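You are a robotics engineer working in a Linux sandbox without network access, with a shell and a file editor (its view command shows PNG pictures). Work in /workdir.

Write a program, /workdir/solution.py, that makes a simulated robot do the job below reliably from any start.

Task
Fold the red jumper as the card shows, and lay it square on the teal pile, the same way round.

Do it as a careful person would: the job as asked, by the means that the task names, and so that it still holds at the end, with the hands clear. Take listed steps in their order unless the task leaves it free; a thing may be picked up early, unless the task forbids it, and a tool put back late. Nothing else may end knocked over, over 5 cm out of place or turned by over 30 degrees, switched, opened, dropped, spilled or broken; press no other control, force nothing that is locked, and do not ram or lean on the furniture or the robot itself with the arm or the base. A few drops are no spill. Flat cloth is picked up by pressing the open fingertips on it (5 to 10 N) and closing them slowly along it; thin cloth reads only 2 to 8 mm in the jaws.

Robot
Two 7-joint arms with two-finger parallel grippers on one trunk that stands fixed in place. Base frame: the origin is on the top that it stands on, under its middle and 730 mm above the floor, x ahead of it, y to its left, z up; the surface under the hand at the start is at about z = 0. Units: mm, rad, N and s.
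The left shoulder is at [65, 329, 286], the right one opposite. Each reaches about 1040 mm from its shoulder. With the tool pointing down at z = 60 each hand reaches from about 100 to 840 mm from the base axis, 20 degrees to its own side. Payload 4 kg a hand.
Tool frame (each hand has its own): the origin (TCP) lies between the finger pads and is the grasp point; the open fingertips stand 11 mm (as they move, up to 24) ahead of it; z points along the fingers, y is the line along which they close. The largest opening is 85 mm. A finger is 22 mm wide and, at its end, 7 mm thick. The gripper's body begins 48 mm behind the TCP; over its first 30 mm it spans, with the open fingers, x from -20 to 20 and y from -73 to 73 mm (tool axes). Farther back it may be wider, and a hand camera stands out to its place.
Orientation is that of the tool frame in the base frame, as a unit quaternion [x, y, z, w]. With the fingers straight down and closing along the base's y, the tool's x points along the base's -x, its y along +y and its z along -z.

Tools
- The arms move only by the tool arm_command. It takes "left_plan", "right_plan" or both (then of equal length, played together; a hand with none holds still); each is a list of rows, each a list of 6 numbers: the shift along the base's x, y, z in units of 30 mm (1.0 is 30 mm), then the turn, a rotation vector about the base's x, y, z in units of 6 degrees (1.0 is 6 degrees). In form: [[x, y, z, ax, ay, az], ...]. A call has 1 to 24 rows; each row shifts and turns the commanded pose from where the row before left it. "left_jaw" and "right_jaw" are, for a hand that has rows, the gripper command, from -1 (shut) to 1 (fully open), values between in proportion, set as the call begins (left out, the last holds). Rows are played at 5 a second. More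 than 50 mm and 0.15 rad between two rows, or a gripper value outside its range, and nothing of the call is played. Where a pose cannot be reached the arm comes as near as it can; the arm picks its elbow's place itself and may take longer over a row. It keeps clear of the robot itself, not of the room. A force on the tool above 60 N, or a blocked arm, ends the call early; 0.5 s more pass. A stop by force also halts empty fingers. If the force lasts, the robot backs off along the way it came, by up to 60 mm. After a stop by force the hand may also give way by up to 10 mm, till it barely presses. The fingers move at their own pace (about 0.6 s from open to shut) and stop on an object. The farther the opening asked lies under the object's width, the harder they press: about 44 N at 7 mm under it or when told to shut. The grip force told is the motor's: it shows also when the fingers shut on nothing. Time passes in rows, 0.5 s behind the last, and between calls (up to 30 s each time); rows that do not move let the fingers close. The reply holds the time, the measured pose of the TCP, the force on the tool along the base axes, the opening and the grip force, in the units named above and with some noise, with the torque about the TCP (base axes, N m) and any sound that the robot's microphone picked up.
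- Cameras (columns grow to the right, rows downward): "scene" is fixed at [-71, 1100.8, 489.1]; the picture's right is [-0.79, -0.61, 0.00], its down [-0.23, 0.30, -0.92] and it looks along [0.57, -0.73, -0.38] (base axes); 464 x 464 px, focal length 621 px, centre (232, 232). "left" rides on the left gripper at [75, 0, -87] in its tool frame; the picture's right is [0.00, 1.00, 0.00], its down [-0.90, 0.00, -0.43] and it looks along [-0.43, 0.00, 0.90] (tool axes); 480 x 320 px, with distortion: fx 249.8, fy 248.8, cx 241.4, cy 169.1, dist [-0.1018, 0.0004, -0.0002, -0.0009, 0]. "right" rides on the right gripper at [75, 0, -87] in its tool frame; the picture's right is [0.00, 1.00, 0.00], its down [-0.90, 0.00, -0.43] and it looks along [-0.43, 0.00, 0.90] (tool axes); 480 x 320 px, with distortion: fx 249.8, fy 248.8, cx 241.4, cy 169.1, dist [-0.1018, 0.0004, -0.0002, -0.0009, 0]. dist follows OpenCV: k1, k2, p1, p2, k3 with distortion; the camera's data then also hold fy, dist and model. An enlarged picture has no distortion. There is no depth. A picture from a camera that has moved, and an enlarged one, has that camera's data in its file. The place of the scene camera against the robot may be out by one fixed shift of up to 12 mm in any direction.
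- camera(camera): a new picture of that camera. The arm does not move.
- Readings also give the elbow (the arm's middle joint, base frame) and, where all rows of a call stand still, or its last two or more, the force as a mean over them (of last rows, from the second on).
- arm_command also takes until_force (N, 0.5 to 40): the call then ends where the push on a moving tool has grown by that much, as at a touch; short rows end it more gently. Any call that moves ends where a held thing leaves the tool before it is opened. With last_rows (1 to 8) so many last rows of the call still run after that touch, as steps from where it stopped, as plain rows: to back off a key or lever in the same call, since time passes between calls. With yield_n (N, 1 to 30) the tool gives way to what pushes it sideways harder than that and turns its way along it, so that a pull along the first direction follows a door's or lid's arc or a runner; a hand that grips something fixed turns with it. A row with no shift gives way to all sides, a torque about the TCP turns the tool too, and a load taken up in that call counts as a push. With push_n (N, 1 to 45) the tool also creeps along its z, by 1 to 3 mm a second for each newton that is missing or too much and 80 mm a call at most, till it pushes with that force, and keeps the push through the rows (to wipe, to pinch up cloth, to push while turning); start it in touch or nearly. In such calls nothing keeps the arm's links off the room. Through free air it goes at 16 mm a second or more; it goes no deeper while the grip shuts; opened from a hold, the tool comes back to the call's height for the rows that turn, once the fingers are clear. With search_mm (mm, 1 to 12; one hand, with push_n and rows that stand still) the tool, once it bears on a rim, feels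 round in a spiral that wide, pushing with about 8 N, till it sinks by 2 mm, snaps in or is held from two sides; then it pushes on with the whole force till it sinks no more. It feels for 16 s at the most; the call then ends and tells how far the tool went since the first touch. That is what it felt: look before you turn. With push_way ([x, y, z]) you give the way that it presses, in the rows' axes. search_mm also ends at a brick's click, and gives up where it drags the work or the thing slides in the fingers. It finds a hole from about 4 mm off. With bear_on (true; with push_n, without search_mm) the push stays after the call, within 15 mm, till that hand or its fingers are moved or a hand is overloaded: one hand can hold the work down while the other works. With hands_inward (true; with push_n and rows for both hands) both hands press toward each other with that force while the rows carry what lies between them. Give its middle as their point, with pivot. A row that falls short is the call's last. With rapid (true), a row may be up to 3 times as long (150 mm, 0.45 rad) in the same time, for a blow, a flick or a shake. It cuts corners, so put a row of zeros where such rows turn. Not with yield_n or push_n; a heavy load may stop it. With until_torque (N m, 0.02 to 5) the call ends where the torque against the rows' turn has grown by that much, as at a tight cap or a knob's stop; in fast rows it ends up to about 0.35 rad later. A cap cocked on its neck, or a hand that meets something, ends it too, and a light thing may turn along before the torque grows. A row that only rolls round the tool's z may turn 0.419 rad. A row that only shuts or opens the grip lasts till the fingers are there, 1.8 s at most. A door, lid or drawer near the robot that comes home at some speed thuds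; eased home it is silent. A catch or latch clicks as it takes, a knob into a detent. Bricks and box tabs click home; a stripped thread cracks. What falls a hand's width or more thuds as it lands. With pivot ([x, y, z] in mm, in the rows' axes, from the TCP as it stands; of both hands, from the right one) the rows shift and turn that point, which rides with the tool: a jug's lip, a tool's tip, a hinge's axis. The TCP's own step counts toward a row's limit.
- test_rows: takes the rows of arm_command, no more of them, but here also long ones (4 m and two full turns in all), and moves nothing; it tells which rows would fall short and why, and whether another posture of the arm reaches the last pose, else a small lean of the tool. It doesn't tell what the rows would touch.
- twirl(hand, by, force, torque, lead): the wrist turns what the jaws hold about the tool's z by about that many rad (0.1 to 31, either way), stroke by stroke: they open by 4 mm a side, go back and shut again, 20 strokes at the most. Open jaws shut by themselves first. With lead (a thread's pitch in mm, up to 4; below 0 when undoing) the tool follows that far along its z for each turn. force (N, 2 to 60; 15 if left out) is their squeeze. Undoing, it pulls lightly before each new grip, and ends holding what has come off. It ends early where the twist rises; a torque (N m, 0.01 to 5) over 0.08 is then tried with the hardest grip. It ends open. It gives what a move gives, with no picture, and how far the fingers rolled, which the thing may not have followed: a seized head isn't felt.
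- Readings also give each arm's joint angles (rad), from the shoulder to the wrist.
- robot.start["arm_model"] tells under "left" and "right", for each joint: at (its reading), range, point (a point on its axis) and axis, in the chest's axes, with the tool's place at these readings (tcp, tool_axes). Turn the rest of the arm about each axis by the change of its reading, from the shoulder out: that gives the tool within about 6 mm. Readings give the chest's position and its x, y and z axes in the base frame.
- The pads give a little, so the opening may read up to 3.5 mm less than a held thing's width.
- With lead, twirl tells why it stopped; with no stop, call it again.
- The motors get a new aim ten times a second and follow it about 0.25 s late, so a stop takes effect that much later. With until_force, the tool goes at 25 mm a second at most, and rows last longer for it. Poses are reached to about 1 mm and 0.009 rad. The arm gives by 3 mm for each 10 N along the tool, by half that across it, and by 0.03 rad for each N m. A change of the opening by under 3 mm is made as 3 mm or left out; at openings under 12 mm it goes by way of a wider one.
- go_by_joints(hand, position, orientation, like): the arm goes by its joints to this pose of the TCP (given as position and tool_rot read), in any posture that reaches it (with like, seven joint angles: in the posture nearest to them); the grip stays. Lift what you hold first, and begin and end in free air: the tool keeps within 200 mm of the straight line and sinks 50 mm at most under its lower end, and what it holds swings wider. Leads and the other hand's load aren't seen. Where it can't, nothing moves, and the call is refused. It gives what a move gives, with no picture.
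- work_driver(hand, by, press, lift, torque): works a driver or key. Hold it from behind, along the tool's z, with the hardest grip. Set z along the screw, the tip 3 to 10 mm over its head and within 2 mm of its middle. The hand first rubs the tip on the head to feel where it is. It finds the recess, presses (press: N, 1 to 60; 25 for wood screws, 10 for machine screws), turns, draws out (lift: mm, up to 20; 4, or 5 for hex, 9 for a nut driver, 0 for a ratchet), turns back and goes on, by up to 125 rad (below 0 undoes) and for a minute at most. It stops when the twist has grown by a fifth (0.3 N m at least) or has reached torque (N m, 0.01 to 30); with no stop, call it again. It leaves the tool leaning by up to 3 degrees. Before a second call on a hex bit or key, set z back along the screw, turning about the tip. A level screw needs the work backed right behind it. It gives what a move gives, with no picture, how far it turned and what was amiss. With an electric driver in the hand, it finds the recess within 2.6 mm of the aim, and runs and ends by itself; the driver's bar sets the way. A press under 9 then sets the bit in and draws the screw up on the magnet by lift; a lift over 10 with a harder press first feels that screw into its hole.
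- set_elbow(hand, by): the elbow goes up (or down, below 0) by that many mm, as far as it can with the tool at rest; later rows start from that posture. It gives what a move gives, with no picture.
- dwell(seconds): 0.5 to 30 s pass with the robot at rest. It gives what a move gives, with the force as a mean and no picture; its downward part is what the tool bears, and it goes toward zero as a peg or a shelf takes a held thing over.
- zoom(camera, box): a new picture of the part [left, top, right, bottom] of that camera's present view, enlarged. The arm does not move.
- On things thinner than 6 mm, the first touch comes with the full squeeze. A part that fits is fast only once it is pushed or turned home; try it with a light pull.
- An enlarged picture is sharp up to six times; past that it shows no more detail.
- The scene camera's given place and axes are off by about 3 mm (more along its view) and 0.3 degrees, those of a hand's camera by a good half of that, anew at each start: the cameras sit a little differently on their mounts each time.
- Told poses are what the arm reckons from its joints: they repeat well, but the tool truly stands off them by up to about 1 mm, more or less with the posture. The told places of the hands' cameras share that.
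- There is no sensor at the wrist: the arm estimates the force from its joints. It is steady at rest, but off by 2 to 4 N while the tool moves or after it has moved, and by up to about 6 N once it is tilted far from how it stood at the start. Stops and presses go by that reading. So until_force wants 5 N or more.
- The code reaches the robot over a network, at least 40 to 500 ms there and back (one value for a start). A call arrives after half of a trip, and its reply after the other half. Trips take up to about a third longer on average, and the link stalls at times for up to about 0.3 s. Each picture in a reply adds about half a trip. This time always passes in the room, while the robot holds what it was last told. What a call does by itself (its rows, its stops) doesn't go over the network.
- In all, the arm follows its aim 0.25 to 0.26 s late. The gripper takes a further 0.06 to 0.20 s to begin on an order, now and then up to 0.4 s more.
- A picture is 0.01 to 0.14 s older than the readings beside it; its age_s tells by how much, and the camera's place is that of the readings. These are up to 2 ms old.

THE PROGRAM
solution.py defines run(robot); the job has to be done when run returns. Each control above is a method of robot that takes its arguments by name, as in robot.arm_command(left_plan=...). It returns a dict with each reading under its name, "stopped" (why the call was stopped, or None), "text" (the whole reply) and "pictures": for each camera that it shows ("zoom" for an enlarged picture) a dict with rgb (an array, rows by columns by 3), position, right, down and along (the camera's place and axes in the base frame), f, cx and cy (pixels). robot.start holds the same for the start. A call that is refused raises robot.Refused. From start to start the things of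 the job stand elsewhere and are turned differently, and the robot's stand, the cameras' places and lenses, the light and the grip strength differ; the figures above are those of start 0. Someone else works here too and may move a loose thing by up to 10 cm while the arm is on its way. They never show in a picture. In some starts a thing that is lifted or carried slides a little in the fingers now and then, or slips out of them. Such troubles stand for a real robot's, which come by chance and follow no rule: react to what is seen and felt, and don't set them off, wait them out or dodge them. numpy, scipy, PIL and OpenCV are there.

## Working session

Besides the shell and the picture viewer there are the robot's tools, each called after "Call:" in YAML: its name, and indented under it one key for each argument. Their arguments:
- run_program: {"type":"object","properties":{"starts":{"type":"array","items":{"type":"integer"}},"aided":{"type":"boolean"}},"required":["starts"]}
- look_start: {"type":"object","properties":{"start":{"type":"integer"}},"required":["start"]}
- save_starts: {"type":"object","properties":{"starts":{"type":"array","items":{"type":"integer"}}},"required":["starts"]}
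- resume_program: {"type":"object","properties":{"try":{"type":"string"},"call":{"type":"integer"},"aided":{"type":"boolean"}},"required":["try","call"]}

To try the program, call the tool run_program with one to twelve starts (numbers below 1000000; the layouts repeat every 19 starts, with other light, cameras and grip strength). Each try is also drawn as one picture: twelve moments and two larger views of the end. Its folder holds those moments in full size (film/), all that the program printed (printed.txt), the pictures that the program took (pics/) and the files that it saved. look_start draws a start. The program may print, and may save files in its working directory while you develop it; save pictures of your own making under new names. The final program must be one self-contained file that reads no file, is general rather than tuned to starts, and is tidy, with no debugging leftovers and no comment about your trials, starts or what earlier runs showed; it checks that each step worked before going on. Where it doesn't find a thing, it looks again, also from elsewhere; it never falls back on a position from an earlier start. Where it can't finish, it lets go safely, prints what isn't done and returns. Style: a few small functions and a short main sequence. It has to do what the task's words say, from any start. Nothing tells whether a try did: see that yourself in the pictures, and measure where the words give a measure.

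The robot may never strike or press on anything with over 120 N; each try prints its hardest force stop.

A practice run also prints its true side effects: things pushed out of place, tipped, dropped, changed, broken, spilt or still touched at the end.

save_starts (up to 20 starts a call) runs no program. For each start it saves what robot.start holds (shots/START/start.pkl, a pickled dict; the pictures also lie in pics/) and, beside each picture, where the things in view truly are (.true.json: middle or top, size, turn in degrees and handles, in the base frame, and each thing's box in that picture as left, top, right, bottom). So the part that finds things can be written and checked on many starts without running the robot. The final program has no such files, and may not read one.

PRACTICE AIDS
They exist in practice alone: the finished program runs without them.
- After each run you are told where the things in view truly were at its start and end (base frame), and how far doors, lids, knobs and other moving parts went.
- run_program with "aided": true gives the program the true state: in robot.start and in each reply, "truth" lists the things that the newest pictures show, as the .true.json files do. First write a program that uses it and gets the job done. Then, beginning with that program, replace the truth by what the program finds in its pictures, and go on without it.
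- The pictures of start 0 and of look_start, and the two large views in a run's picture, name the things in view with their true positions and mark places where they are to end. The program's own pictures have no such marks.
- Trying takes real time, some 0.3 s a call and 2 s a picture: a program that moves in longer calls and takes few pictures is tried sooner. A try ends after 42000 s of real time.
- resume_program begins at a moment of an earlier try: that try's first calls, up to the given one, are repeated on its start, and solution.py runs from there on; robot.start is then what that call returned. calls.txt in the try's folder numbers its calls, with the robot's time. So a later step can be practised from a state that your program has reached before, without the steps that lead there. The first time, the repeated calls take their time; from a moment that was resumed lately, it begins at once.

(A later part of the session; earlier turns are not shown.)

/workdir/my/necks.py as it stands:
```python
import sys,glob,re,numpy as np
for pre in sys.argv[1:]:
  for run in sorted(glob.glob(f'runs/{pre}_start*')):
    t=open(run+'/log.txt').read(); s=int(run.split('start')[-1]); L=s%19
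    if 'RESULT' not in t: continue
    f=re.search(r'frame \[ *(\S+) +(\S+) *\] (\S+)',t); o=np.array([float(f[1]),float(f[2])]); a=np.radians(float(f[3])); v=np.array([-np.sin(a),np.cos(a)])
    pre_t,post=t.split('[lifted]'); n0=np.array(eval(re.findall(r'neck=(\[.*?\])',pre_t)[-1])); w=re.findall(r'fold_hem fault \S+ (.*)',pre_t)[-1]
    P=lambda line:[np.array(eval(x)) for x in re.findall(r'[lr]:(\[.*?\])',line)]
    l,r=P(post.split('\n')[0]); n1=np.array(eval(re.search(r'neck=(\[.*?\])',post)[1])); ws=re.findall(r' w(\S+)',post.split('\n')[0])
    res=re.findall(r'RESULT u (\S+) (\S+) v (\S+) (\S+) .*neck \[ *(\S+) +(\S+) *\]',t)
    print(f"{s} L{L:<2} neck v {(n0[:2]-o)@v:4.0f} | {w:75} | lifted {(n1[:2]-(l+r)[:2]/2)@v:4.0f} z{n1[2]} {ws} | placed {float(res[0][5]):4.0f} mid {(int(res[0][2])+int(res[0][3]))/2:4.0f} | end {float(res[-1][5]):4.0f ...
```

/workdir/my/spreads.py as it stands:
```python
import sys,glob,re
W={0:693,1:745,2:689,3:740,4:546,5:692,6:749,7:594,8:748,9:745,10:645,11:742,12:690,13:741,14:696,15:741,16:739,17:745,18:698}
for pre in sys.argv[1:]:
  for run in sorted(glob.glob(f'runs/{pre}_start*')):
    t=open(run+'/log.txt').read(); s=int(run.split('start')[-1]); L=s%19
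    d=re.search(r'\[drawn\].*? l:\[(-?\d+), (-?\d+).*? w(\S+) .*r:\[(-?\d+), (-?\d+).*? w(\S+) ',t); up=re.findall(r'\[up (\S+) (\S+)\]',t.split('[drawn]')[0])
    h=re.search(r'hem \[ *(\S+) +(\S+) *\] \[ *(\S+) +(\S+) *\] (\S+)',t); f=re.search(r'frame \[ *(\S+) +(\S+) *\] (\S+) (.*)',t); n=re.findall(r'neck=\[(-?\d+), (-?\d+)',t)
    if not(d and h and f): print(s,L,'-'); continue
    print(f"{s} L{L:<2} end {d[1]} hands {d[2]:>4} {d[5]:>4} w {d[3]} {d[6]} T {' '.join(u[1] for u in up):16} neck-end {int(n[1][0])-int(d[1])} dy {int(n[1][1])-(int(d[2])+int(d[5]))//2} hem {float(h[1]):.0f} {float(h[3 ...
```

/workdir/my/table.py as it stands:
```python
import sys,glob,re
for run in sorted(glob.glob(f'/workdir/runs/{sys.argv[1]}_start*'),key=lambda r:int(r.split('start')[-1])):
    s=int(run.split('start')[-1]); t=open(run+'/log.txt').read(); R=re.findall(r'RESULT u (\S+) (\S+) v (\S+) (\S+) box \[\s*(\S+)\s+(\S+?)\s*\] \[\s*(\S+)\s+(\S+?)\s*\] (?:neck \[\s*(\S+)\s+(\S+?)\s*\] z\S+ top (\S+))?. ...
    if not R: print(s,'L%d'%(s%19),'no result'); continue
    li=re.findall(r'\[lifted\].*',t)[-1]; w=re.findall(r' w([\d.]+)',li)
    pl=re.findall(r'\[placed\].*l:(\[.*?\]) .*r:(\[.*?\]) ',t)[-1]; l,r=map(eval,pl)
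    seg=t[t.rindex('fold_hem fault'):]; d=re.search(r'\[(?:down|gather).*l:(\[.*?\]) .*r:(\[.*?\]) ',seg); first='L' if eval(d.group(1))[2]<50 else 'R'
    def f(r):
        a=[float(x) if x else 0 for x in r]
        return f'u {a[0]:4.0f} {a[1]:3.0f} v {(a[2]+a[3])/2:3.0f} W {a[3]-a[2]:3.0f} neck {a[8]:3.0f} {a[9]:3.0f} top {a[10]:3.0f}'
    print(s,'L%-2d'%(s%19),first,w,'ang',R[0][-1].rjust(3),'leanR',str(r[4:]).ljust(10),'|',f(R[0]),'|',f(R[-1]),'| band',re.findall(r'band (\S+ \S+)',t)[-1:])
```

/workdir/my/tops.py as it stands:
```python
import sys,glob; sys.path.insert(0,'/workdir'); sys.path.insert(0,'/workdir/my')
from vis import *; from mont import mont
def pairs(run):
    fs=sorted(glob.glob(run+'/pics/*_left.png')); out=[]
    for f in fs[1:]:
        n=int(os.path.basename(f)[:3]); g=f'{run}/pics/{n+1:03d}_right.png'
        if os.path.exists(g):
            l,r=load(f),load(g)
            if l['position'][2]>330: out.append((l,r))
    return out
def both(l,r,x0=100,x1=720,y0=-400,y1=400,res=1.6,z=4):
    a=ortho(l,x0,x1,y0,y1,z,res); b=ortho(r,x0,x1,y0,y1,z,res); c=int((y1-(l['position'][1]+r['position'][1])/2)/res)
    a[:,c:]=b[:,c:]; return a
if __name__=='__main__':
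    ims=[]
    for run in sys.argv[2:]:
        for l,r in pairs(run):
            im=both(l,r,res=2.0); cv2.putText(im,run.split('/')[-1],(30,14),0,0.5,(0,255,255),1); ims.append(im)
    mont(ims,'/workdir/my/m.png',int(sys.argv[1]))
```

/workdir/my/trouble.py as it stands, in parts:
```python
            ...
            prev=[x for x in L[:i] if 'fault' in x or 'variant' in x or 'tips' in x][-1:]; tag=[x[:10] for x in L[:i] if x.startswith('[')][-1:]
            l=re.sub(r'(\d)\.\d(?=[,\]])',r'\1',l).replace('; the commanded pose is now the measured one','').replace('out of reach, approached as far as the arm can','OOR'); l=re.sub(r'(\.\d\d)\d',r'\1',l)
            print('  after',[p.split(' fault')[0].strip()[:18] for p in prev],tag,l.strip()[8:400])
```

```bash
cd /workdir && python3 my/final.py 3 031 "" && python3 my/table.py 031 | cut -c1-200; python3 my/spreads.py 031; python3 my/necks.py 031; grep -c TROUBLE runs/031_*/log.txt | tr '\n' ' '
```

```text
570 L0  L ['3.2', '4.9'] ang  16 leanR [-14, 46]  | u -100  60 v   2 W 159 neck  55  -4 top 100 | u  -89  81 v   5 W 172 neck  84  -0 top  91 | band ['7 5']
571 L1  L ['6.5', '6.0'] ang  38 leanR [4, 56]    | u  -95  67 v   6 W 153 neck  56  -5 top  99 | u  -84  84 v   5 W 158 neck  86   7 top  91 | band ['9 4']
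575 L5  L ['5.3', '5.9'] ang  19 leanR [-33, 10]  | u  -99  67 v   2 W 165 neck  53   2 top  96 | u  -85  80 v  -1 W 174 neck  88   8 top  88 | band ['9 1']
577 L7 no result
579 L9  L ['6.8', '5.6'] ang   9 leanR [-4, 60]   | u  -98  64 v  12 W 159 neck  54   1 top 101 | u  -84  85 v  10 W 167 neck  89  16 top  94 | band ['10 3']
580 L10 L ['3.2', '4.8'] ang -31 leanR [-23, 47]  | u -112  52 v  -4 W 162 neck  50 -10 top  94 | u  -96  79 v  -3 W 170 neck  86  -5 top  88 | band ['4 -2']
584 L14 L ['5.6', '4.8'] ang -32 leanR [-20, 50]  | u -114  48 v   4 W 159 neck  50  -0 top  94 | u  -96  78 v   1 W 164 neck  86   1 top  91 | band ['7 0']
587 L17 L ['6.0', '6.5'] ang -25 leanR [-8, 61]   | u -107  64 v   2 W 169 neck  46  10 top  99 | u  -90  77 v  -1 W 164 neck  85  11 top  96 | band ['6 3']
596 L7 no result
599 L10 L ['5.3', '6.8'] ang -32 leanR [-23, 48]  | u -110  57 v  -0 W 159 neck  48  -5 top  98 | u  -82  84 v   2 W 167 neck  90  -6 top  89 | band ['8 -4']
602 L13 L ['3.5', '5.7'] ang   0 leanR [-13, 54]  | u -102  67 v   2 W 164 neck  51   2 top 102 | u  -90  79 v   1 W 162 neck  82   8 top  93 | band ['5 5']
603 L14 L ['4.0', '6.8'] ang -32 leanR [-20, 49]  | u -110  55 v  -3 W 164 neck  50   1 top  99 | u  -94  83 v  -2 W 171 neck  89  -2 top  91 | band ['9 2']
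570 L0  end 410 hands  337 -317 w 2.9 4.1 T 1.9 2.1 3.0      neck-end -201 dy -35 hem 183 179 hemdy 3 crease -53 flipmove 4 gap 116 ang -1 30:116/-129 55:186/-189
571 L1  end 429 hands  366 -258 w 3.6 4.3 T 3.6              neck-end -144 dy -40 hem 247 239 hemdy 17 crease -8 flipmove 5 gap 102 ang -0 30:100/-108 55:176/-155
575 L5  end 406 hands  215 -455 w 2.8 3.9 T 1.9 2.4 0.7 2.4  neck-end -144 dy -75 hem 229 207 hemdy 19 crease -5 flipmove 2 gap 75 ang 2 30:92/-124 55:147/-187
577 L7  end 326 hands  337 -286 w 2.9 4.3 T 3.0              neck-end -157 dy -43 hem 161 149 hemdy 19 crease -11 flipmove 16 gap 74 ang 0 30:124/-119 55:179/-165
579 L9  end 429 hands  402 -268 w 2.8 4.0 T 1.8 1.8 2.0 2.5  neck-end -194 dy -31 hem 213 207 hemdy 8 crease -44 flipmove 20 gap 133 ang 1 30:113/-109 55:179/-164
580 L10 end 362 hands  370 -240 w 2.7 2.7 T 5.2              neck-end -163 dy -35 hem 163 165 hemdy 17 crease -21 flipmove 9 gap 74 ang 2 30:113/-116 55:181/-168
584 L14 end 410 hands  370 -269 w 4.0 3.2 T 1.3 2.7          neck-end -170 dy -10 hem 207 215 hemdy 6 crease -29 flipmove 5 gap 99 ang 0 30:103/-89 55:168/-144
587 L17 end 430 hands  337 -280 w 2.8 4.5 T 4.5              neck-end -152 dy -28 hem 231 239 hemdy 11 crease -17 flipmove 3 gap 112 ang 1 30:113/-114 55:182/-161
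596 7 -
599 L10 end 388 hands  370 -269 w 2.7 3.6 T 2.2 2.9          neck-end -172 dy -12 hem 193 185 hemdy 19 crease -25 flipmove -2 gap 73 ang 1 30:107/-127 55:173/-185
602 L13 end 430 hands  382 -226 w 2.4 4.1 T 5.7              neck-end -150 dy -39 hem 237 237 hemdy 15 crease -17 flipmove 0 gap 105 ang 1 30:99/-111 55:176/-159
603 L14 end 431 hands  362 -278 w 2.8 4.0 T 1.4 3.3          neck-end -206 dy -34 hem 193 201 hemdy 20 crease -58 flipmove 10 gap 97 ang 4 30:116/-126 55:176/-195
570 L0  neck v   -0 | 30:70/-85 55:82/-90 100:87/-86 160:93/-90 ends -8 185                       | lifted   -8 z246 ['3.2', '4.9'] | placed   -4 mid    2 | end   -0
571 L1  neck v   -4 | 30:81/-83 55:89/-85 100:83/-83 160:82/-84 ends 2 188                        | lifted   -6 z259 ['6.5', '6.0'] | placed   -5 mid    6 | end    7
575 L5  neck v    2 | 30:81/-88 55:85/-91 100:83/-83 160:89/-95 ends -8 182                       | lifted   10 z257 ['5.3', '5.9'] | placed    2 mid    2 | end    8
579 L9  neck v   -2 | 30:77/-90 55:85/-90 100:93/-89 160:88/-85 ends -3 190                       | lifted    7 z247 ['6.8', '5.6'] | placed    1 mid   12 | end   16
580 L10 neck v   -8 | 30:67/-90 55:81/-90 100:89/-91 160:96/-92 ends -5 190                       | lifted  -11 z254 ['3.2', '4.8'] | placed  -10 mid   -4 | end   -5
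584 L14 neck v   -6 | 30:85/-86 55:86/-90 100:83/-78 160:85/-85 ends 2 195                        | lifted    6 z247 ['5.6', '4.8'] | placed   -0 mid    4 | end    1
587 L17 neck v    2 | 30:89/-77 55:91/-84 100:80/-88 160:85/-91 ends 1 190                        | lifted   13 z263 ['6.0', '6.5'] | placed   10 mid    2 | end   11
599 L10 neck v   -6 | 30:81/-87 55:85/-97 100:82/-93 160:89/-90 ends -2 185                       | lifted   -5 z246 ['5.3', '6.8'] | placed   -5 mid   -0 | end   -6
602 L13 neck v    7 | 30:69/-72 55:95/-76 100:87/-77 160:87/-82 ends 5 195                        | lifted    5 z246 ['3.5', '5.7'] | placed    2 mid    2 | end    8
603 L14 neck v    8 | 30:85/-89 55:97/-91 100:102/-87 160:96/-90 ends -9 182                      | lifted    2 z252 ['4.0', '6.8'] | placed    1 mid   -3 | end   -2
runs/031_start570/log.txt:0 runs/031_start571/log.txt:1 runs/031_start575/log.txt:1 runs/031_start577/log.txt:5 runs/031_start579/log.txt:0 runs/031_start580/log.txt:3 runs/031_start584/log.txt:0 runs/031_start587/log.txt:0 runs/031_start596/log.txt:9 runs/031_start599/log.txt:1 runs/031_start602/log.txt:0 runs/031_start603/log.txt:0 
```

View /workdir/my/m.png

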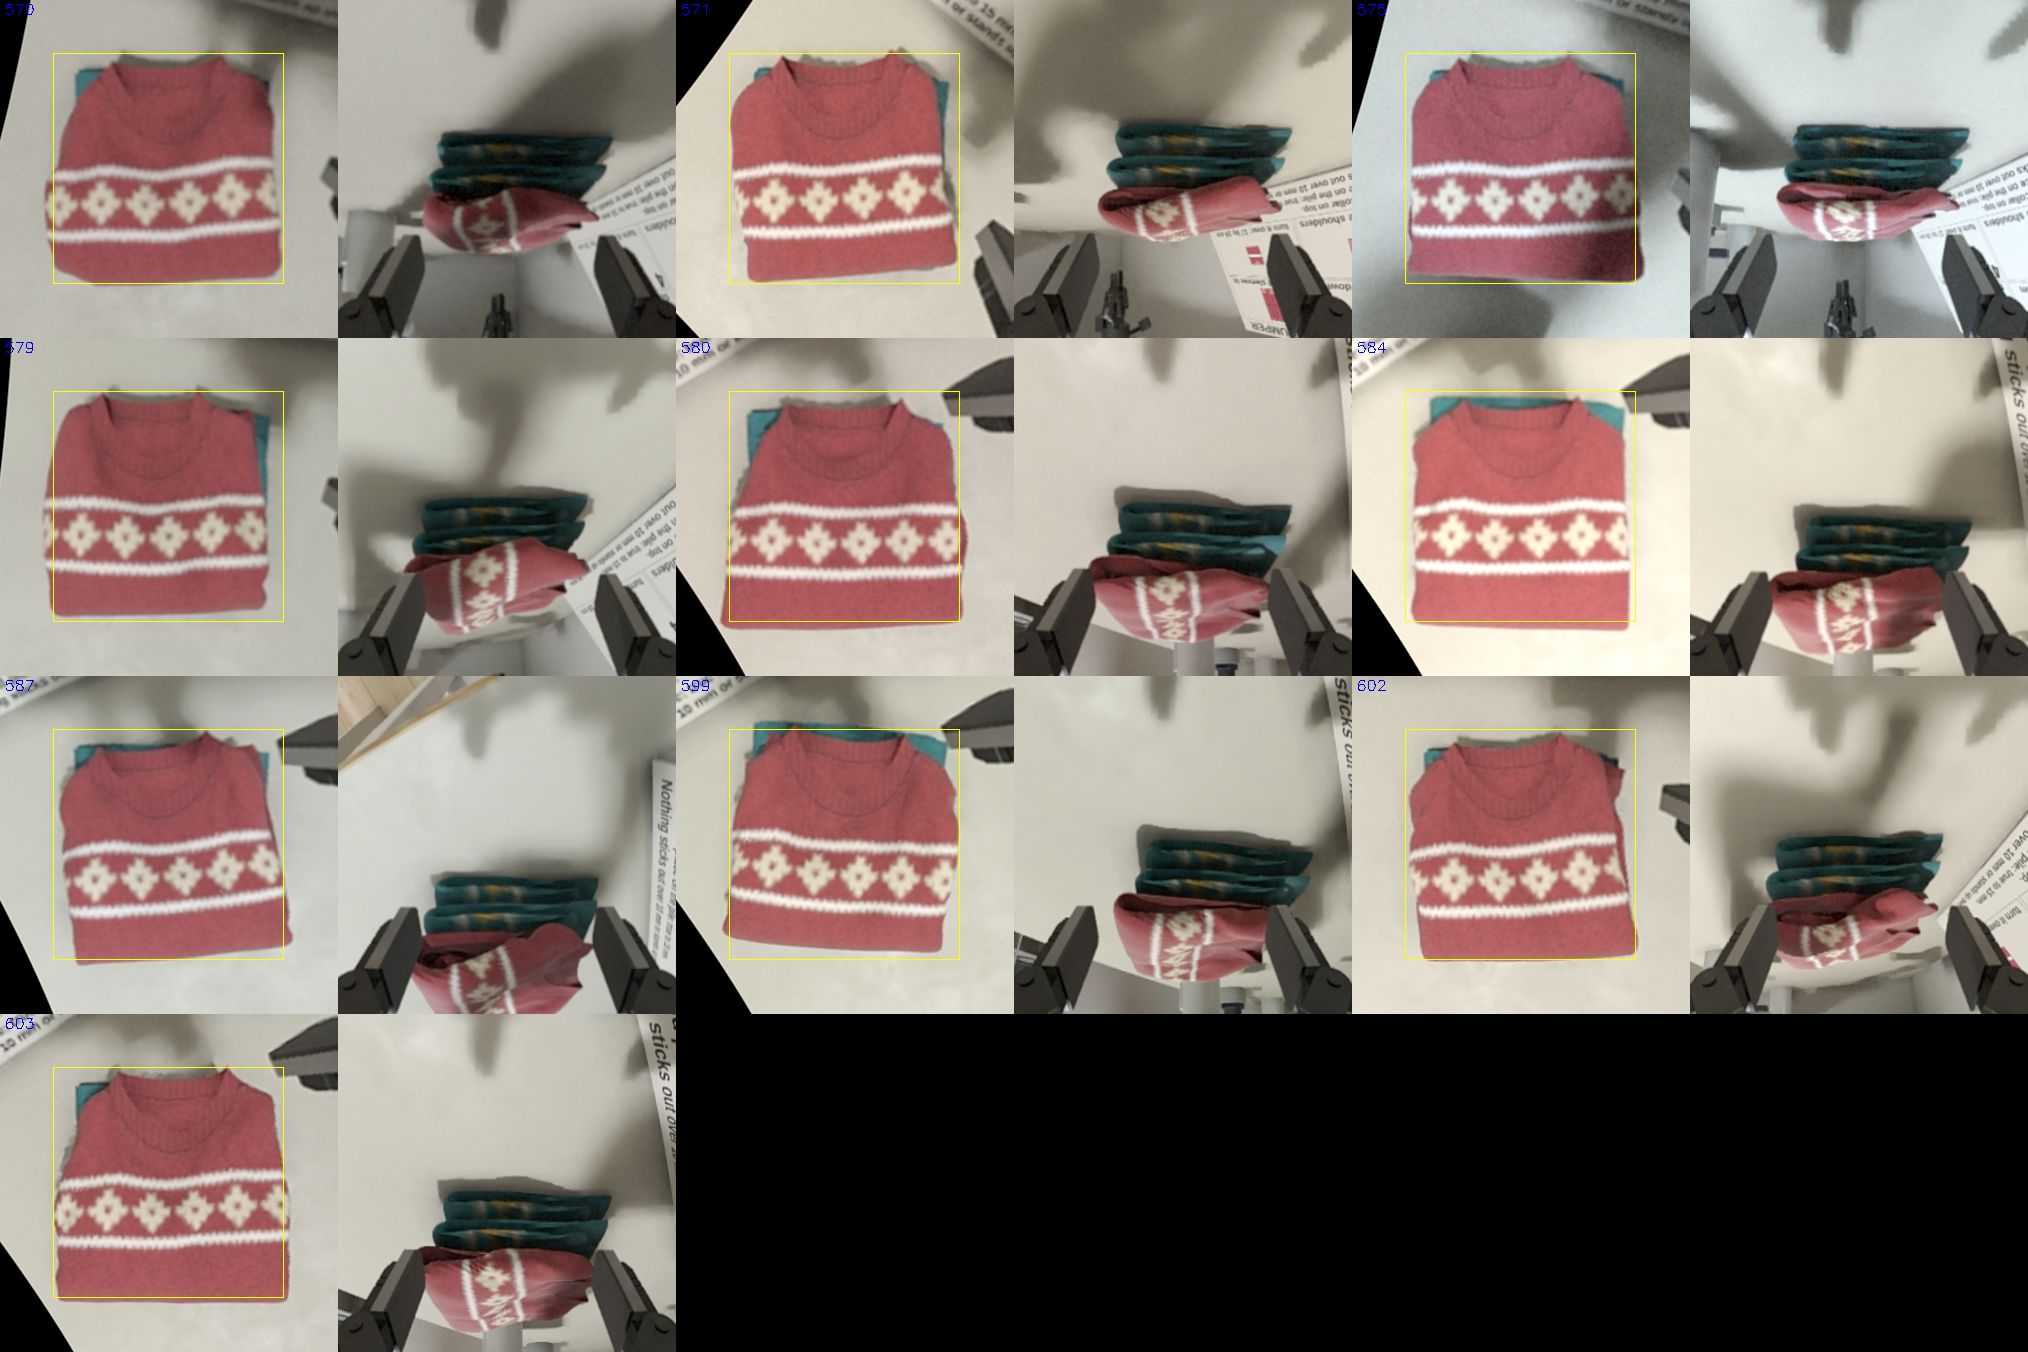

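```bash
cd /workdir; for s in 571 575 580 599; do echo == $s; grep -B2 "TROUBLE" runs/031_start$s/log.txt | sed 's/real=[0-9]* //; s/the commanded pose is now the measured one//' | cut -c1-300; done; for s in 599 584; do echo == $s; awk '/\[over\]/{p=1} p' runs/031_start$s/log.txt | grep -v "elbow\|corners" | sed 's/real=[0-9]* //' | cut -c1-190; done
```

```text
== 571
[pat] t=348.8 l:[261, 657, 62, 37, -4, -4] F[0, -2, 9] w49.2 sw4 r:[421, 218, 138, 45, -1, 0] F[2, 0, 0] w28.3 sw1
[pat] t=352.3 l:[319, 582, 63, 38, -4, -4] F[-1, -3, 12] w50.4 sw5 r:[421, 218, 138, 45, -1, 0] F[2, 0, 0] w28.3 sw1
   TROUBLE arm_command stopped in row 2 (left hand): the held thing left the tool;  [] [([321.0, 581.0, 146.9], [-0.876, 0.419, -0.15, 1.918, 0.08, 0.92, 0.028], [164.8, 464.0, 670.9]), ([421.3, 218.1, 161.5], [0.988, 0.979, 0.031, 0.749, -0.044, 1.426, -0.175], [256.9, -40.9, 520.1])]
== 575
    band 9 1
[pat] t=406.1 l:[218, 371, 62, 19, -12, -5] F[1, 0, 12] w48.4 sw-8 r:[371, -87, 156, 45, 0, 0] F[-1, 0, 2] w28.0 sw18
   TROUBLE arm_command stopped in row 2 (left hand): the held thing left the tool;  [] [([219.8, 372.7, 148.0], [0.25, 0.007, 0.538, 2.489, -0.009, 0.754, -0.045], [67.1, 335.1, 706.8]), ([370.7, -87.3, 179.8], [0.175, 0.443, -0.672, 1.852, 0.33, 0.965, -0.202], [234.9, -305.9, 667.9])]
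== 580
    elbow right 0 -> -12 [ 329. -250.  604.] drift [1.]
    elbow got 1
   TROUBLE arm_command stopped in row 4 (right hand): the arm was blocked (upper arm on something outside);  [] [([171.3, 364.7, 337.3], [0.124, -0.075, 0.234, 1.97, 0.077, 1.77, -1.351], [31.0, 338.9, 706.2]), ([171.1, -235.3, 336.5], [1.822, -0.271, 1.223, 1.963, -0.056, 1.693, 0.822], [96.0, -431
--
    lay_sleeve right fault -33.0 30:68/-88 55:81/-88 100:87/-66 160:93/-93 220:92/-93 280:86/-77 340:80/-58 ends -7 358
    elbow right 2 -> -18 [576. -66. 480.] drift [5.]
   TROUBLE arm_command stopped in row 3 (left hand): the arm was blocked (forearm on something outside);  [] [([525.2, 126.1, 165.8], [0.216, 0.541, -0.178, 1.637, -0.042, 0.853, -1.944], [271.9, 289.0, 647.0]), ([542.7, -19.8, 175.1], [0.764, 0.791, 0.59, 1.215, -0.597, 1.335, -1.676], [282.0, -126
--
    elbow right 2 -> -18 [576. -65. 480.] drift [5.]
    elbow left 6 -> 39 [575. 178. 380.] drift [5.]
   TROUBLE arm_command stopped in row 3 (left hand): the arm was blocked (upper arm on something outside);  [] [([519.6, 129.6, 174.0], [-0.298, 0.735, -1.087, 1.709, 0.756, 0.946, -2.641], [323.1, 420.0, 602.0]), ([537.0, -20.4, 175.7], [0.757, 0.768, 0.548, 1.243, -0.56, 1.306, -1.702], [278.0, -1
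== 599
    elbow right 2 -> -33 [ 325. -250.  607.] drift [24.]
    elbow got 5
   TROUBLE arm_command stopped in row 4 (right hand): the arm was blocked (upper arm on something outside);  [] [([167.1, 365.4, 338.9], [0.093, -0.084, 0.213, 1.976, 0.075, 1.777, -1.368], [25.9, 338.9, 704.9]), ([167.7, -237.8, 337.3], [1.82, -0.271, 1.204, 1.967, -0.049, 1.702, 0.817], [96.1, -43
== 599
[over] t=509.2 l:[169, 760, 217, 58, -6, -11] F[-2, -2, -1] w4.8 sw1 r:[99, 648, 211, 64, -29, 61] F[0, -2, -2] w6.5 sw50
[placed] t=514.4 l:[278, 692, 68, 53, -14, 17] F[-2, 0, 4] w4.8 sw-3 r:[203, 583, 73, 51, -23, 48] F[0, -2, -1] w6.5 sw43
[end] t=526.3 l:[267, 597, 300, 90, 20, 12] F[-1, -1, 1] w28.1 sw2 r:[323, 216, 157, 45, 0, 0] F[0, -2, 0] w28.4 sw13
RESULT u -110 57 v -80 79 box [-110.7  -87. ] [61.1 84.6] neck [48.3 -4.8] z62.0 top 98.0 cz 68.0 pile 230.0 648.0 -32
[end] t=539.1 l:[268, 597, 300, 90, 20, 12] F[-1, -2, 1] w85.2 sw4 r:[323, 216, 157, 45, 0, 0] F[0, -2, 0] w28.4 sw13
RESULT u -111 57 v -81 79 box [-110.9  -87.5] [61.5 84.5] neck [49.7 -5.2] z60.0 top 95.0 cz 68.0 pile 230.0 648.0 -32
    band -37 -1
[press] t=544.3 l:[219, 655, 46, -33, -5, 3] F[-1, -2, 7] w85.7 sw-1 r:[323, 216, 157, 45, 0, 0] F[0, -2, 0] w28.4 sw12
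[drew] t=546.2 l:[270, 623, 45, -32, -5, 3] F[-3, 0, 3] w85.2 sw-1 r:[323, 216, 157, 45, 0, 0] F[0, -2, 0] w28.4 sw12
[end] t=551.5 l:[268, 597, 301, 90, 20, 12] F[1, -1, 2] w85.2 sw6 r:[323, 216, 157, 45, 0, 0] F[0, -2, 0] w28.4 sw13
RESULT u -79 85 v -82 87 box [-81.3 -84.7] [94.2 97.9] neck [91.  -5.3] z56.0 top 95.0 cz 67.0 pile 230.0 648.0 -32
    band 8 -4
[pat] t=557.9 l:[208, 718, 63, -32, -5, 3] F[0, -3, 11] w48.8 sw-5 r:[323, 216, 157, 45, 0, 0] F[0, -2, 0] w28.4 sw12
[pat] t=562.3 l:[157, 637, 61, -32, -5, 3] F[-1, -3, 8] w48.5 sw-4 r:[324, 216, 157, 45, 0, 0] F[0, -2, 0] w28.4 sw12
[end] t=567.7 l:[267, 597, 300, 90, 20, 12] F[-2, -1, 1] w47.9 sw4 r:[323, 216, 157, 45, 0, 0] F[0, -2, 0] w28.4 sw13
RESULT u -82 84 v -82 85 box [-83.8 -88.5] [92.5 96.9] neck [90.2 -5.9] z57.0 top 89.0 cz 66.0 pile 230.0 648.0 -32
== 584
[over] t=411.5 l:[213, 757, 218, 58, -6, -10] F[0, -1, -2] w5.6 sw12 r:[145, 644, 211, 63, -18, 58] F[-2, -1, -1] w4.8 sw41
[placed] t=417.0 l:[325, 689, 68, 57, -36, 14] F[0, -3, -1] w5.1 sw7 r:[249, 580, 72, 50, -20, 50] F[-2, -1, -1] w4.8 sw44
[end] t=427.8 l:[313, 595, 301, 90, 20, 12] F[0, 2, -2] w28.5 sw-3 r:[375, 212, 155, 45, 0, 0] F[0, 0, -1] w27.5 sw13
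RESULT u -114 48 v -75 84 box [-115.   -84.3] [51.2 86.5] neck [50.5 -0.4] z59.0 top 94.0 cz 67.0 pile 275.0 645.0 -32
[end] t=440.3 l:[315, 595, 300, 90, 20, 12] F[-1, 0, -1] w85.1 sw-2 r:[375, 212, 155, 45, 0, 0] F[0, 0, -1] w27.5 sw13
RESULT u -114 50 v -78 84 box [-114.6  -85. ] [54.8 86.7] neck [54.7  2.3] z58.0 top 92.0 cz 66.0 pile 275.0 645.0 -32
    band -29 1
[press] t=445.6 l:[272, 647, 47, -31, -5, 3] F[-2, 1, 9] w85.6 sw9 r:[375, 212, 155, 45, 0, 0] F[0, 1, -1] w27.5 sw13
[drew] t=447.6 l:[315, 621, 45, -31, -5, 4] F[-2, 2, 2] w85.6 sw10 r:[375, 212, 155, 45, 0, 0] F[0, 1, -1] w27.5 sw13
[end] t=453.1 l:[313, 594, 300, 90, 20, 12] F[-1, 1, -1] w85.1 sw-1 r:[375, 212, 155, 45, 0, 0] F[0, 1, -1] w27.5 sw13
RESULT u -93 79 v -80 83 box [-95.  -87.1] [84.  89.6] neck [86.7  2. ] z53.0 top 96.0 cz 68.0 pile 275.0 645.0 -32
    band 7 0
[pat] t=459.7 l:[254, 715, 63, -31, -5, 3] F[-1, -2, 8] w48.8 sw8 r:[375, 212, 155, 45, 0, 0] F[0, 1, -1] w27.5 sw13
[pat] t=464.6 l:[204, 634, 61, -32, -5, 3] F[0, 0, 5] w48.3 sw6 r:[375, 212, 155, 45, 0, 0] F[0, 1, -1] w27.5 sw13
[end] t=470.1 l:[312, 596, 300, 90, 20, 12] F[-3, 1, -1] w48.0 sw-2 r:[375, 212, 155, 45, 0, 0] F[0, 1, -1] w27.5 sw13
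RESULT u -96 78 v -81 83 box [-97.1 -84.5] [84.  86.8] neck [85.8  1.4] z53.0 top 91.0 cz 66.0 pile 275.0 645.0 -32
```

```bash
cd /workdir && for s in 577 596; do echo == $s; grep -v "^\[\(heap\|up\|slack\|look\)\|tips\|variant\|^  File\|^    [~a-z_]*[~^(]" runs/031_start$s/log.txt | grep -v "^      \(left\|right\)" | sed 's/real=[0-9]* //; s/the commanded pose is now the measured one//' | cut -c1-310 | head -52; done
```

```text
== 577
    elbow left 2 -> -12 [358. 159. 424.] drift [1.]
    elbow right 2 -> -12 [438.   2. 424.] drift [2.]
[down] t=55.3 l:[359, 158, 4, -93, 0, 0] F[-1, -2, 12] w30.2 sw-12 r:[439, 3, 3, -40, 0, 0] F[1, -2, 10] w30.2 sw-14
[shut] t=57.4 l:[359, 158, 4, -93, 0, 0] F[-2, 0, 11] w3.6 sw-12 r:[439, 2, 4, -40, 0, 0] F[2, 0, 8] w6.8 sw-14
    truth centre=[357, 72, 23] own_corners=[[360, 173, 7], [455, -6, 5], [385, 33, 9], [302, 60, 3]] neck=[419, 104, 1] top_z=86 0.19
    elbow left -8 -> -18 [325. 295. 343.] drift [-5.]
    elbow right -11 -> -21 [ 325. -287.  346.] drift [2.]
[drawn] t=85.0 l:[326, 337, 12, 70, 0, 7] F[1, -2, 1] w2.9 sw-19 r:[325, -286, 12, 110, 0, 0] F[0, 1, 2] w4.3 sw-16
    elbow left -19 -> -30 [324. 296. 344.] drift [0.]
    truth centre=[262, -10, 6] own_corners=[[314, 318, 18], [339, -274, 4], [216, -177, 1], [222, 135, 1]] neck=[169, -18, 4] top_z=29 0.58
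    hem [161.3 106. ] [ 149.3 -104. ] 314.7
[down] t=132.7 l:[145, 106, 1, -90, 2, 3] F[-2, 0, 9] w34.6 sw5 r:[133, -104, 2, -70, 5, -4] F[-2, -2, 7] w34.6 sw0
[shut] t=134.1 l:[161, 106, 2, -90, 4, 3] F[0, -2, 10] w2.5 sw3 r:[149, -103, 3, -70, 5, -3] F[-2, -1, 9] w3.2 sw-1
    elbow left 17 -> -24 [464.  99. 417.] drift [10.]
    elbow right -12 -> -33 [ 463. -117.  341.] drift [-1.]
[flipped] t=154.2 l:[492, 99, 9, -90, 3, 0] F[1, -1, 0] w2.5 sw-27 r:[492, -116, 9, -90, 5, 0] F[0, -2, 2] w3.2 sw-36
    elbow left -25 -> -33 [471.  99. 335.] drift [-0.]
   TROUBLE set_elbow stopped (left hand): the arm was blocked (upper arm on something outside);  ['left hand out of reach, approached as far as the arm can: row 1'] [([475.0, 92.5, 30.6], [0.754, 0.749, 0.33, 1.81, -0.36, 0.583, 1.374], [273.9, 137.0, 592.0]), ([489.0, -116.4, 31.5], [1.031, 0.887, 0.867, 1.8
    elbow got -12
    elbow left -13 -> -30 [374.  98. 437.] drift [-6.]
   TROUBLE set_elbow stopped (left hand): the arm was blocked (upper arm on something outside);  ['left hand out of reach, approached as far as the arm can: row 1'] [([504.1, 86.4, 29.4], [0.733, 0.754, 0.274, 1.813, -0.23, 0.456, 1.264], [279.1, 141.0, 590.9]), ([522.0, -117.7, 29.9], [1.018, 0.885, 0.84, 1.
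    elbow got -9
    truth centre=[347, -20, 5] own_corners=[[319, 305, 17], [340, -275, 5], [245, -185, 9], [234, 120, 1]] neck=[185, -32, 2] top_z=29 0.87
    spread fault -10.0 220:94/-134 280:233/-264 340:331/-320 ends 182 546
    elbow left 0 -> -12 [178.  97. 332.] drift [-5.]
    elbow right 1 -> -12 [ 185. -112.  333.] drift [-5.]
[down] t=197.9 l:[214, 62, 2, 91, 6, -6] F[-1, 0, 6] w34.6 sw0 r:[215, -114, 1, -89, 5, 0] F[0, -2, 6] w34.6 sw-6
[shut] t=201.0 l:[231, 63, 3, 90, 6, -6] F[-3, -2, 6] w2.5 sw-1 r:[234, -113, 2, -90, 6, 1] F[0, 0, 5] w6.5 sw-4
    elbow left -1 -> -24 [112.  83. 330.] drift [12.]
    elbow right -4 -> -15 [135. -90. 335.] drift [-7.]
[laid] t=208.4 l:[199, 62, 9, 91, 15, -3] F[1, -1, 1] w2.5 sw-25 r:[202, -114, 8, -90, 11, -4] F[1, 0, 1] w2.9 sw-24
    truth centre=[329, -21, 5] own_corners=[[321, 300, 18], [340, -275, 5], [216, -185, 6], [208, 121, 1]] neck=[168, -34, 2] top_z=29 0.86
    draw_back fault -13.0 160:-27/-75 220:163/-179 280:243/-270 340:333/-320 ends 162 520
    frame [165.3 -26.2] 0.43859266366712313 30:124/-119 55:179/-165 100:243/-237 160:348/-308 220:147/-142 280:132/-134 340:122/-113 ends -4 355
    elbow right 1 -> -15 [469.  35. 452.] drift [1.]
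    elbow left 1 -> -12 [232. 146. 333.] drift [2.]
[down] t=252.4 l:[226, 121, 1, 0, -1, -5] F[-1, 2, 12] w38.5 sw-1 r:[502, 94, 2, 1, 6, -6] F[0, -1, 4] w36.0 sw-22
    elbow left -1 -> -12 [226. 135. 332.] drift [2.]
    elbow got -5
[shut] t=255.7 l:[226, 100, 3, 0, 0, -6] F[0, -3, 13] w4.3 sw-5 r:[503, 75, 3, 1, 6, -6] F[1, 0, 5] w2.5 sw-21
    elbow right -21 -> -42 [464. -57. 353.] drift [18.]
    elbow got 40
    elbow right 41 -> 54 [ 453. -110.  310.] drift [-4.]
[laid] t=266.9 l:[227, 36, 16, 0, 6, 25] F[1, 0, 1] w3.2 sw-37 r:[503, 30, 11, -1, 9, 25] F[1, -1, 2] w2.5 sw52
    elbow right 59 -> 81 [ 351. -186.  504.] drift [-6.]
    elbow right 71 -> 72 [ 310. -186.  504.] drift [-17.]
   TROUBLE arm_command stopped in row 4 (right hand): the arm was blocked (forearm on something outside);  [] [([226.7, 133.6, 175.4], [1.934, 0.126, 1.194, 2.292, -0.161, 0.813, -0.773], [48.1, 272.2, 703.1]), ([341.9, -184.6, 191.3], [-0.471, 0.974, -1.784, 2.046, 0.937, 1.466, -1.756], [361.1, -498.0, 528.
    elbow right 72 -> 75 [ 284. -186.  504.] drift [-18.]
   TROUBLE arm_command stopped in row 4 (right hand): the arm was blocked (forearm on something outside);  [] [([226.5, 133.8, 179.3], [1.979, 0.119, 1.239, 2.285, -0.152, 0.829, -1.031], [47.0, 275.1, 703.2]), ([325.6, -182.6, 185.5], [-0.475, 0.976, -1.787, 2.082, 0.918, 1.435, -2.046], [361.0, -498.9, 526.
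    elbow right 72 -> 78 [ 271. -186.  504.] drift [-13.]
   TROUBLE arm_command stopped in row 4 (right hand): the arm was blocked (forearm on something outside);  [] [([227.1, 133.7, 183.9], [2.056, 0.11, 1.319, 2.278, -0.143, 0.845, -1.381], [45.1, 278.9, 703.1]), ([304.2, -181.4, 183.1], [-0.476, 0.974, -1.827, 2.142, 0.908, 1.408, -2.48], [360.0, -500.1, 527.2]
Traceback (most recent call last):
== 596
    elbow left 1 -> -12 [360. 159. 384.] drift [1.]
    elbow right 1 -> -15 [439.   3. 383.] drift [1.]
[down] t=63.2 l:[363, 152, 4, -93, 0, -1] F[0, 1, 11] w29.9 sw-12 r:[439, 7, 3, -40, 0, 1] F[-2, -1, 9] w30.4 sw-11
    elbow right -11 -> -18 [439.   3. 335.] drift [-0.]
[shut] t=66.9 l:[362, 152, 4, -93, 0, -1] F[-1, 2, 12] w2.9 sw-12 r:[439, 8, 4, -40, -1, 1] F[0, -1, 8] w6.4 sw-15
    truth centre=[357, 73, 22] own_corners=[[365, 173, 6], [456, -2, 5], [385, 33, 9], [302, 60, 3]] neck=[417, 107, 2] top_z=83 0.19
[drawn] t=93.3 l:[340, 336, 12, 70, 2, 6] F[1, -1, 1] w2.4 sw-14 r:[341, -283, 13, 110, 0, 0] F[-1, 0, 3] w4.0 sw-14
    elbow left -14 -> -27 [331. 301. 344.] drift [0.]
    truth centre=[260, -20, 7] own_corners=[[319, 345, 31], [333, -266, 11], [235, -194, 1], [206, 122, 1]] neck=[177, -42, 2] top_z=31 0.57
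    hem [153.3  62. ] [ 141.3 -110. ] 306.7
[down] t=144.8 l:[137, 61, 2, -90, 1, -5] F[1, 2, 12] w34.3 sw5 r:[124, -111, 2, -68, 6, -5] F[-1, -1, 8] w34.1 sw-2
[shut] t=146.4 l:[153, 61, 4, -90, 3, -5] F[0, 1, 12] w4.0 sw3 r:[142, -109, 3, -69, 6, -4] F[0, 0, 9] w3.3 sw-2
    elbow left 29 -> -27 [470.  53. 408.] drift [11.]
    elbow right -4 -> -12 [ 470. -125.  408.] drift [-5.]
    elbow got -5
    elbow right -11 -> -30 [ 466. -125.  341.] drift [-1.]
[flipped] t=170.4 l:[496, 53, 10, -90, -6, 0] F[-1, 1, 4] w4.0 sw-24 r:[495, -126, 8, -90, 4, 0] F[-2, 0, 0] w3.3 sw-37
    elbow left -24 -> -33 [525.  53. 343.] drift [0.]
   TROUBLE set_elbow stopped (left hand): the arm was blocked (upper arm on something outside);  ['left hand out of reach, approached as far as the arm can: row 1'] [([496.9, 51.0, 33.3], [0.719, 0.874, 0.314, 1.487, -0.354, 0.93, 1.309], [307.9, 121.1, 554.1]), ([492.3, -125.3, 31.7], [1.026, 0.902, 0.902, 1
    elbow got -12
    elbow left -12 -> -33 [527.  53. 340.] drift [-1.]
   TROUBLE set_elbow stopped (left hand): the arm was blocked (upper arm on something outside);  ['left hand out of reach, approached as far as the arm can: row 1'] [([490.9, 47.4, 25.7], [0.724, 0.878, 0.29, 1.506, -0.33, 0.895, 1.293], [307.1, 118.9, 552.8]), ([492.3, -125.4, 31.6], [1.026, 0.902, 0.902, 1.
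    elbow got -11
   TROUBLE arm_command stopped in row 2 (left hand): the arm was blocked (upper arm on something outside);  [] [([494.7, 46.6, 25.6], [0.73, 0.869, 0.291, 1.522, -0.325, 0.859, 1.292], [304.1, 119.0, 555.9]), ([497.7, -125.1, 30.3], [1.023, 0.897, 0.89, 1.848, -0.962, 0.771, -1.203], [240.1, -51.1, 544.1])]
<run_path>.Trouble: a move ended 37 mm short (stopped in row 2 (left hand): the arm was blocked (upper arm on something outside); )
    elbow left -11 -> -30 [515.  44. 335.] drift [0.]
   TROUBLE set_elbow stopped (left hand): the arm was blocked (upper arm on something outside);  ['left hand out of reach, approached as far as the arm can: row 1'] [([493.1, 45.0, 25.9], [0.731, 0.869, 0.279, 1.518, -0.305, 0.86, 1.279], [304.1, 119.0, 555.9]), ([497.9, -125.1, 30.2], [1.023, 0.899, 0.89, 1.
    elbow got -11
    elbow left -11 -> -30 [448.  42. 477.] drift [-0.]
   TROUBLE set_elbow stopped (left hand): the arm was blocked (upper arm on something outside);  ['left hand out of reach, approached as far as the arm can: row 1'] [([491.5, 43.1, 25.3], [0.731, 0.869, 0.265, 1.518, -0.286, 0.857, 1.269], [304.1, 119.0, 555.9]), ([497.9, -125.1, 30.2], [1.023, 0.899, 0.89, 1
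    elbow got -10
   TROUBLE arm_command stopped in row 4 (left hand): the arm was blocked (upper arm on something outside);  [] [([458.6, 67.4, 43.7], [0.74, 0.864, 0.279, 1.48, -0.229, 1.056, 1.213], [301.1, 118.0, 558.1]), ([488.3, -125.3, 123.9], [1.14, 0.714, 1.038, 1.852, -0.78, 0.876, -1.325], [183.9, -79.0, 600.0])]
    elbow left -11 -> -30 [455.  53. 447.] drift [-6.]
    truth centre=[347, -24, 6] own_corners=[[319, 342, 21], [334, -266, 10], [241, -190, 1], [240, 111, 1]] neck=[190, -34, 2] top_z=32 0.78
    spread fault inf 220:66/-134 280:206/-245 340:335/-316 ends 188 514
    elbow left -3 -> -21 [329. 272. 331.] drift [-7.]
    elbow right 1 -> -27 [ 333. -275.  333.] drift [-7.]
    elbow left -19 -> -30 [329. 272. 331.] drift [-4.]
    elbow right -25 -> -36 [ 333. -275.  333.] drift [0.]
[down] t=253.0 l:[330, 325, 3, 90, 0, 9] F[0, 0, 10] w29.9 sw-31 r:[350, -308, 5, 90, 3, -6] F[-1, 1, 12] w30.4 sw-34
[shut] t=255.2 l:[330, 325, 3, 90, 0, 8] F[0, 0, 4] w4.4 sw-31 r:[349, -308, 5, 90, 3, -6] F[-2, 0, 10] w4.8 sw-34
    truth centre=[348, -24, 5] own_corners=[[327, 344, 11], [340, -265, 11], [242, -190, 1], [240, 112, 1]] neck=[190, -34, 2] top_z=32 0.77
    elbow left 12 -> -12 [332. 300. 344.] drift [-8.]
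   REFUSED go_by_joints it found no way there; nothing moved
    elbow got 12
    elbow right 11 -> -15 [ 333. -301.  345.] drift [-7.]
   REFUSED go_by_joints it found no way there; nothing moved
    elbow got 11
    elbow left 13 -> 72 [332. 300. 344.] drift [-7.]
[drawn] t=289.3 l:[340, 337, 13, 70, 1, 7] F[0, 0, 2] w4.0 sw66 r:[339, -332, 12, 110, 1, -5] F[-2, -2, 3] w4.0 sw8
    truth centre=[244, -26, 7] own_corners=[[338, 351, 13], [319, -285, 14], [198, -198, 7], [178, 126, 5]] neck=[144, -39, 16] top_z=37 0.55
    hem [151.3  76. ] [ 155.3 -138. ] 284.7
```

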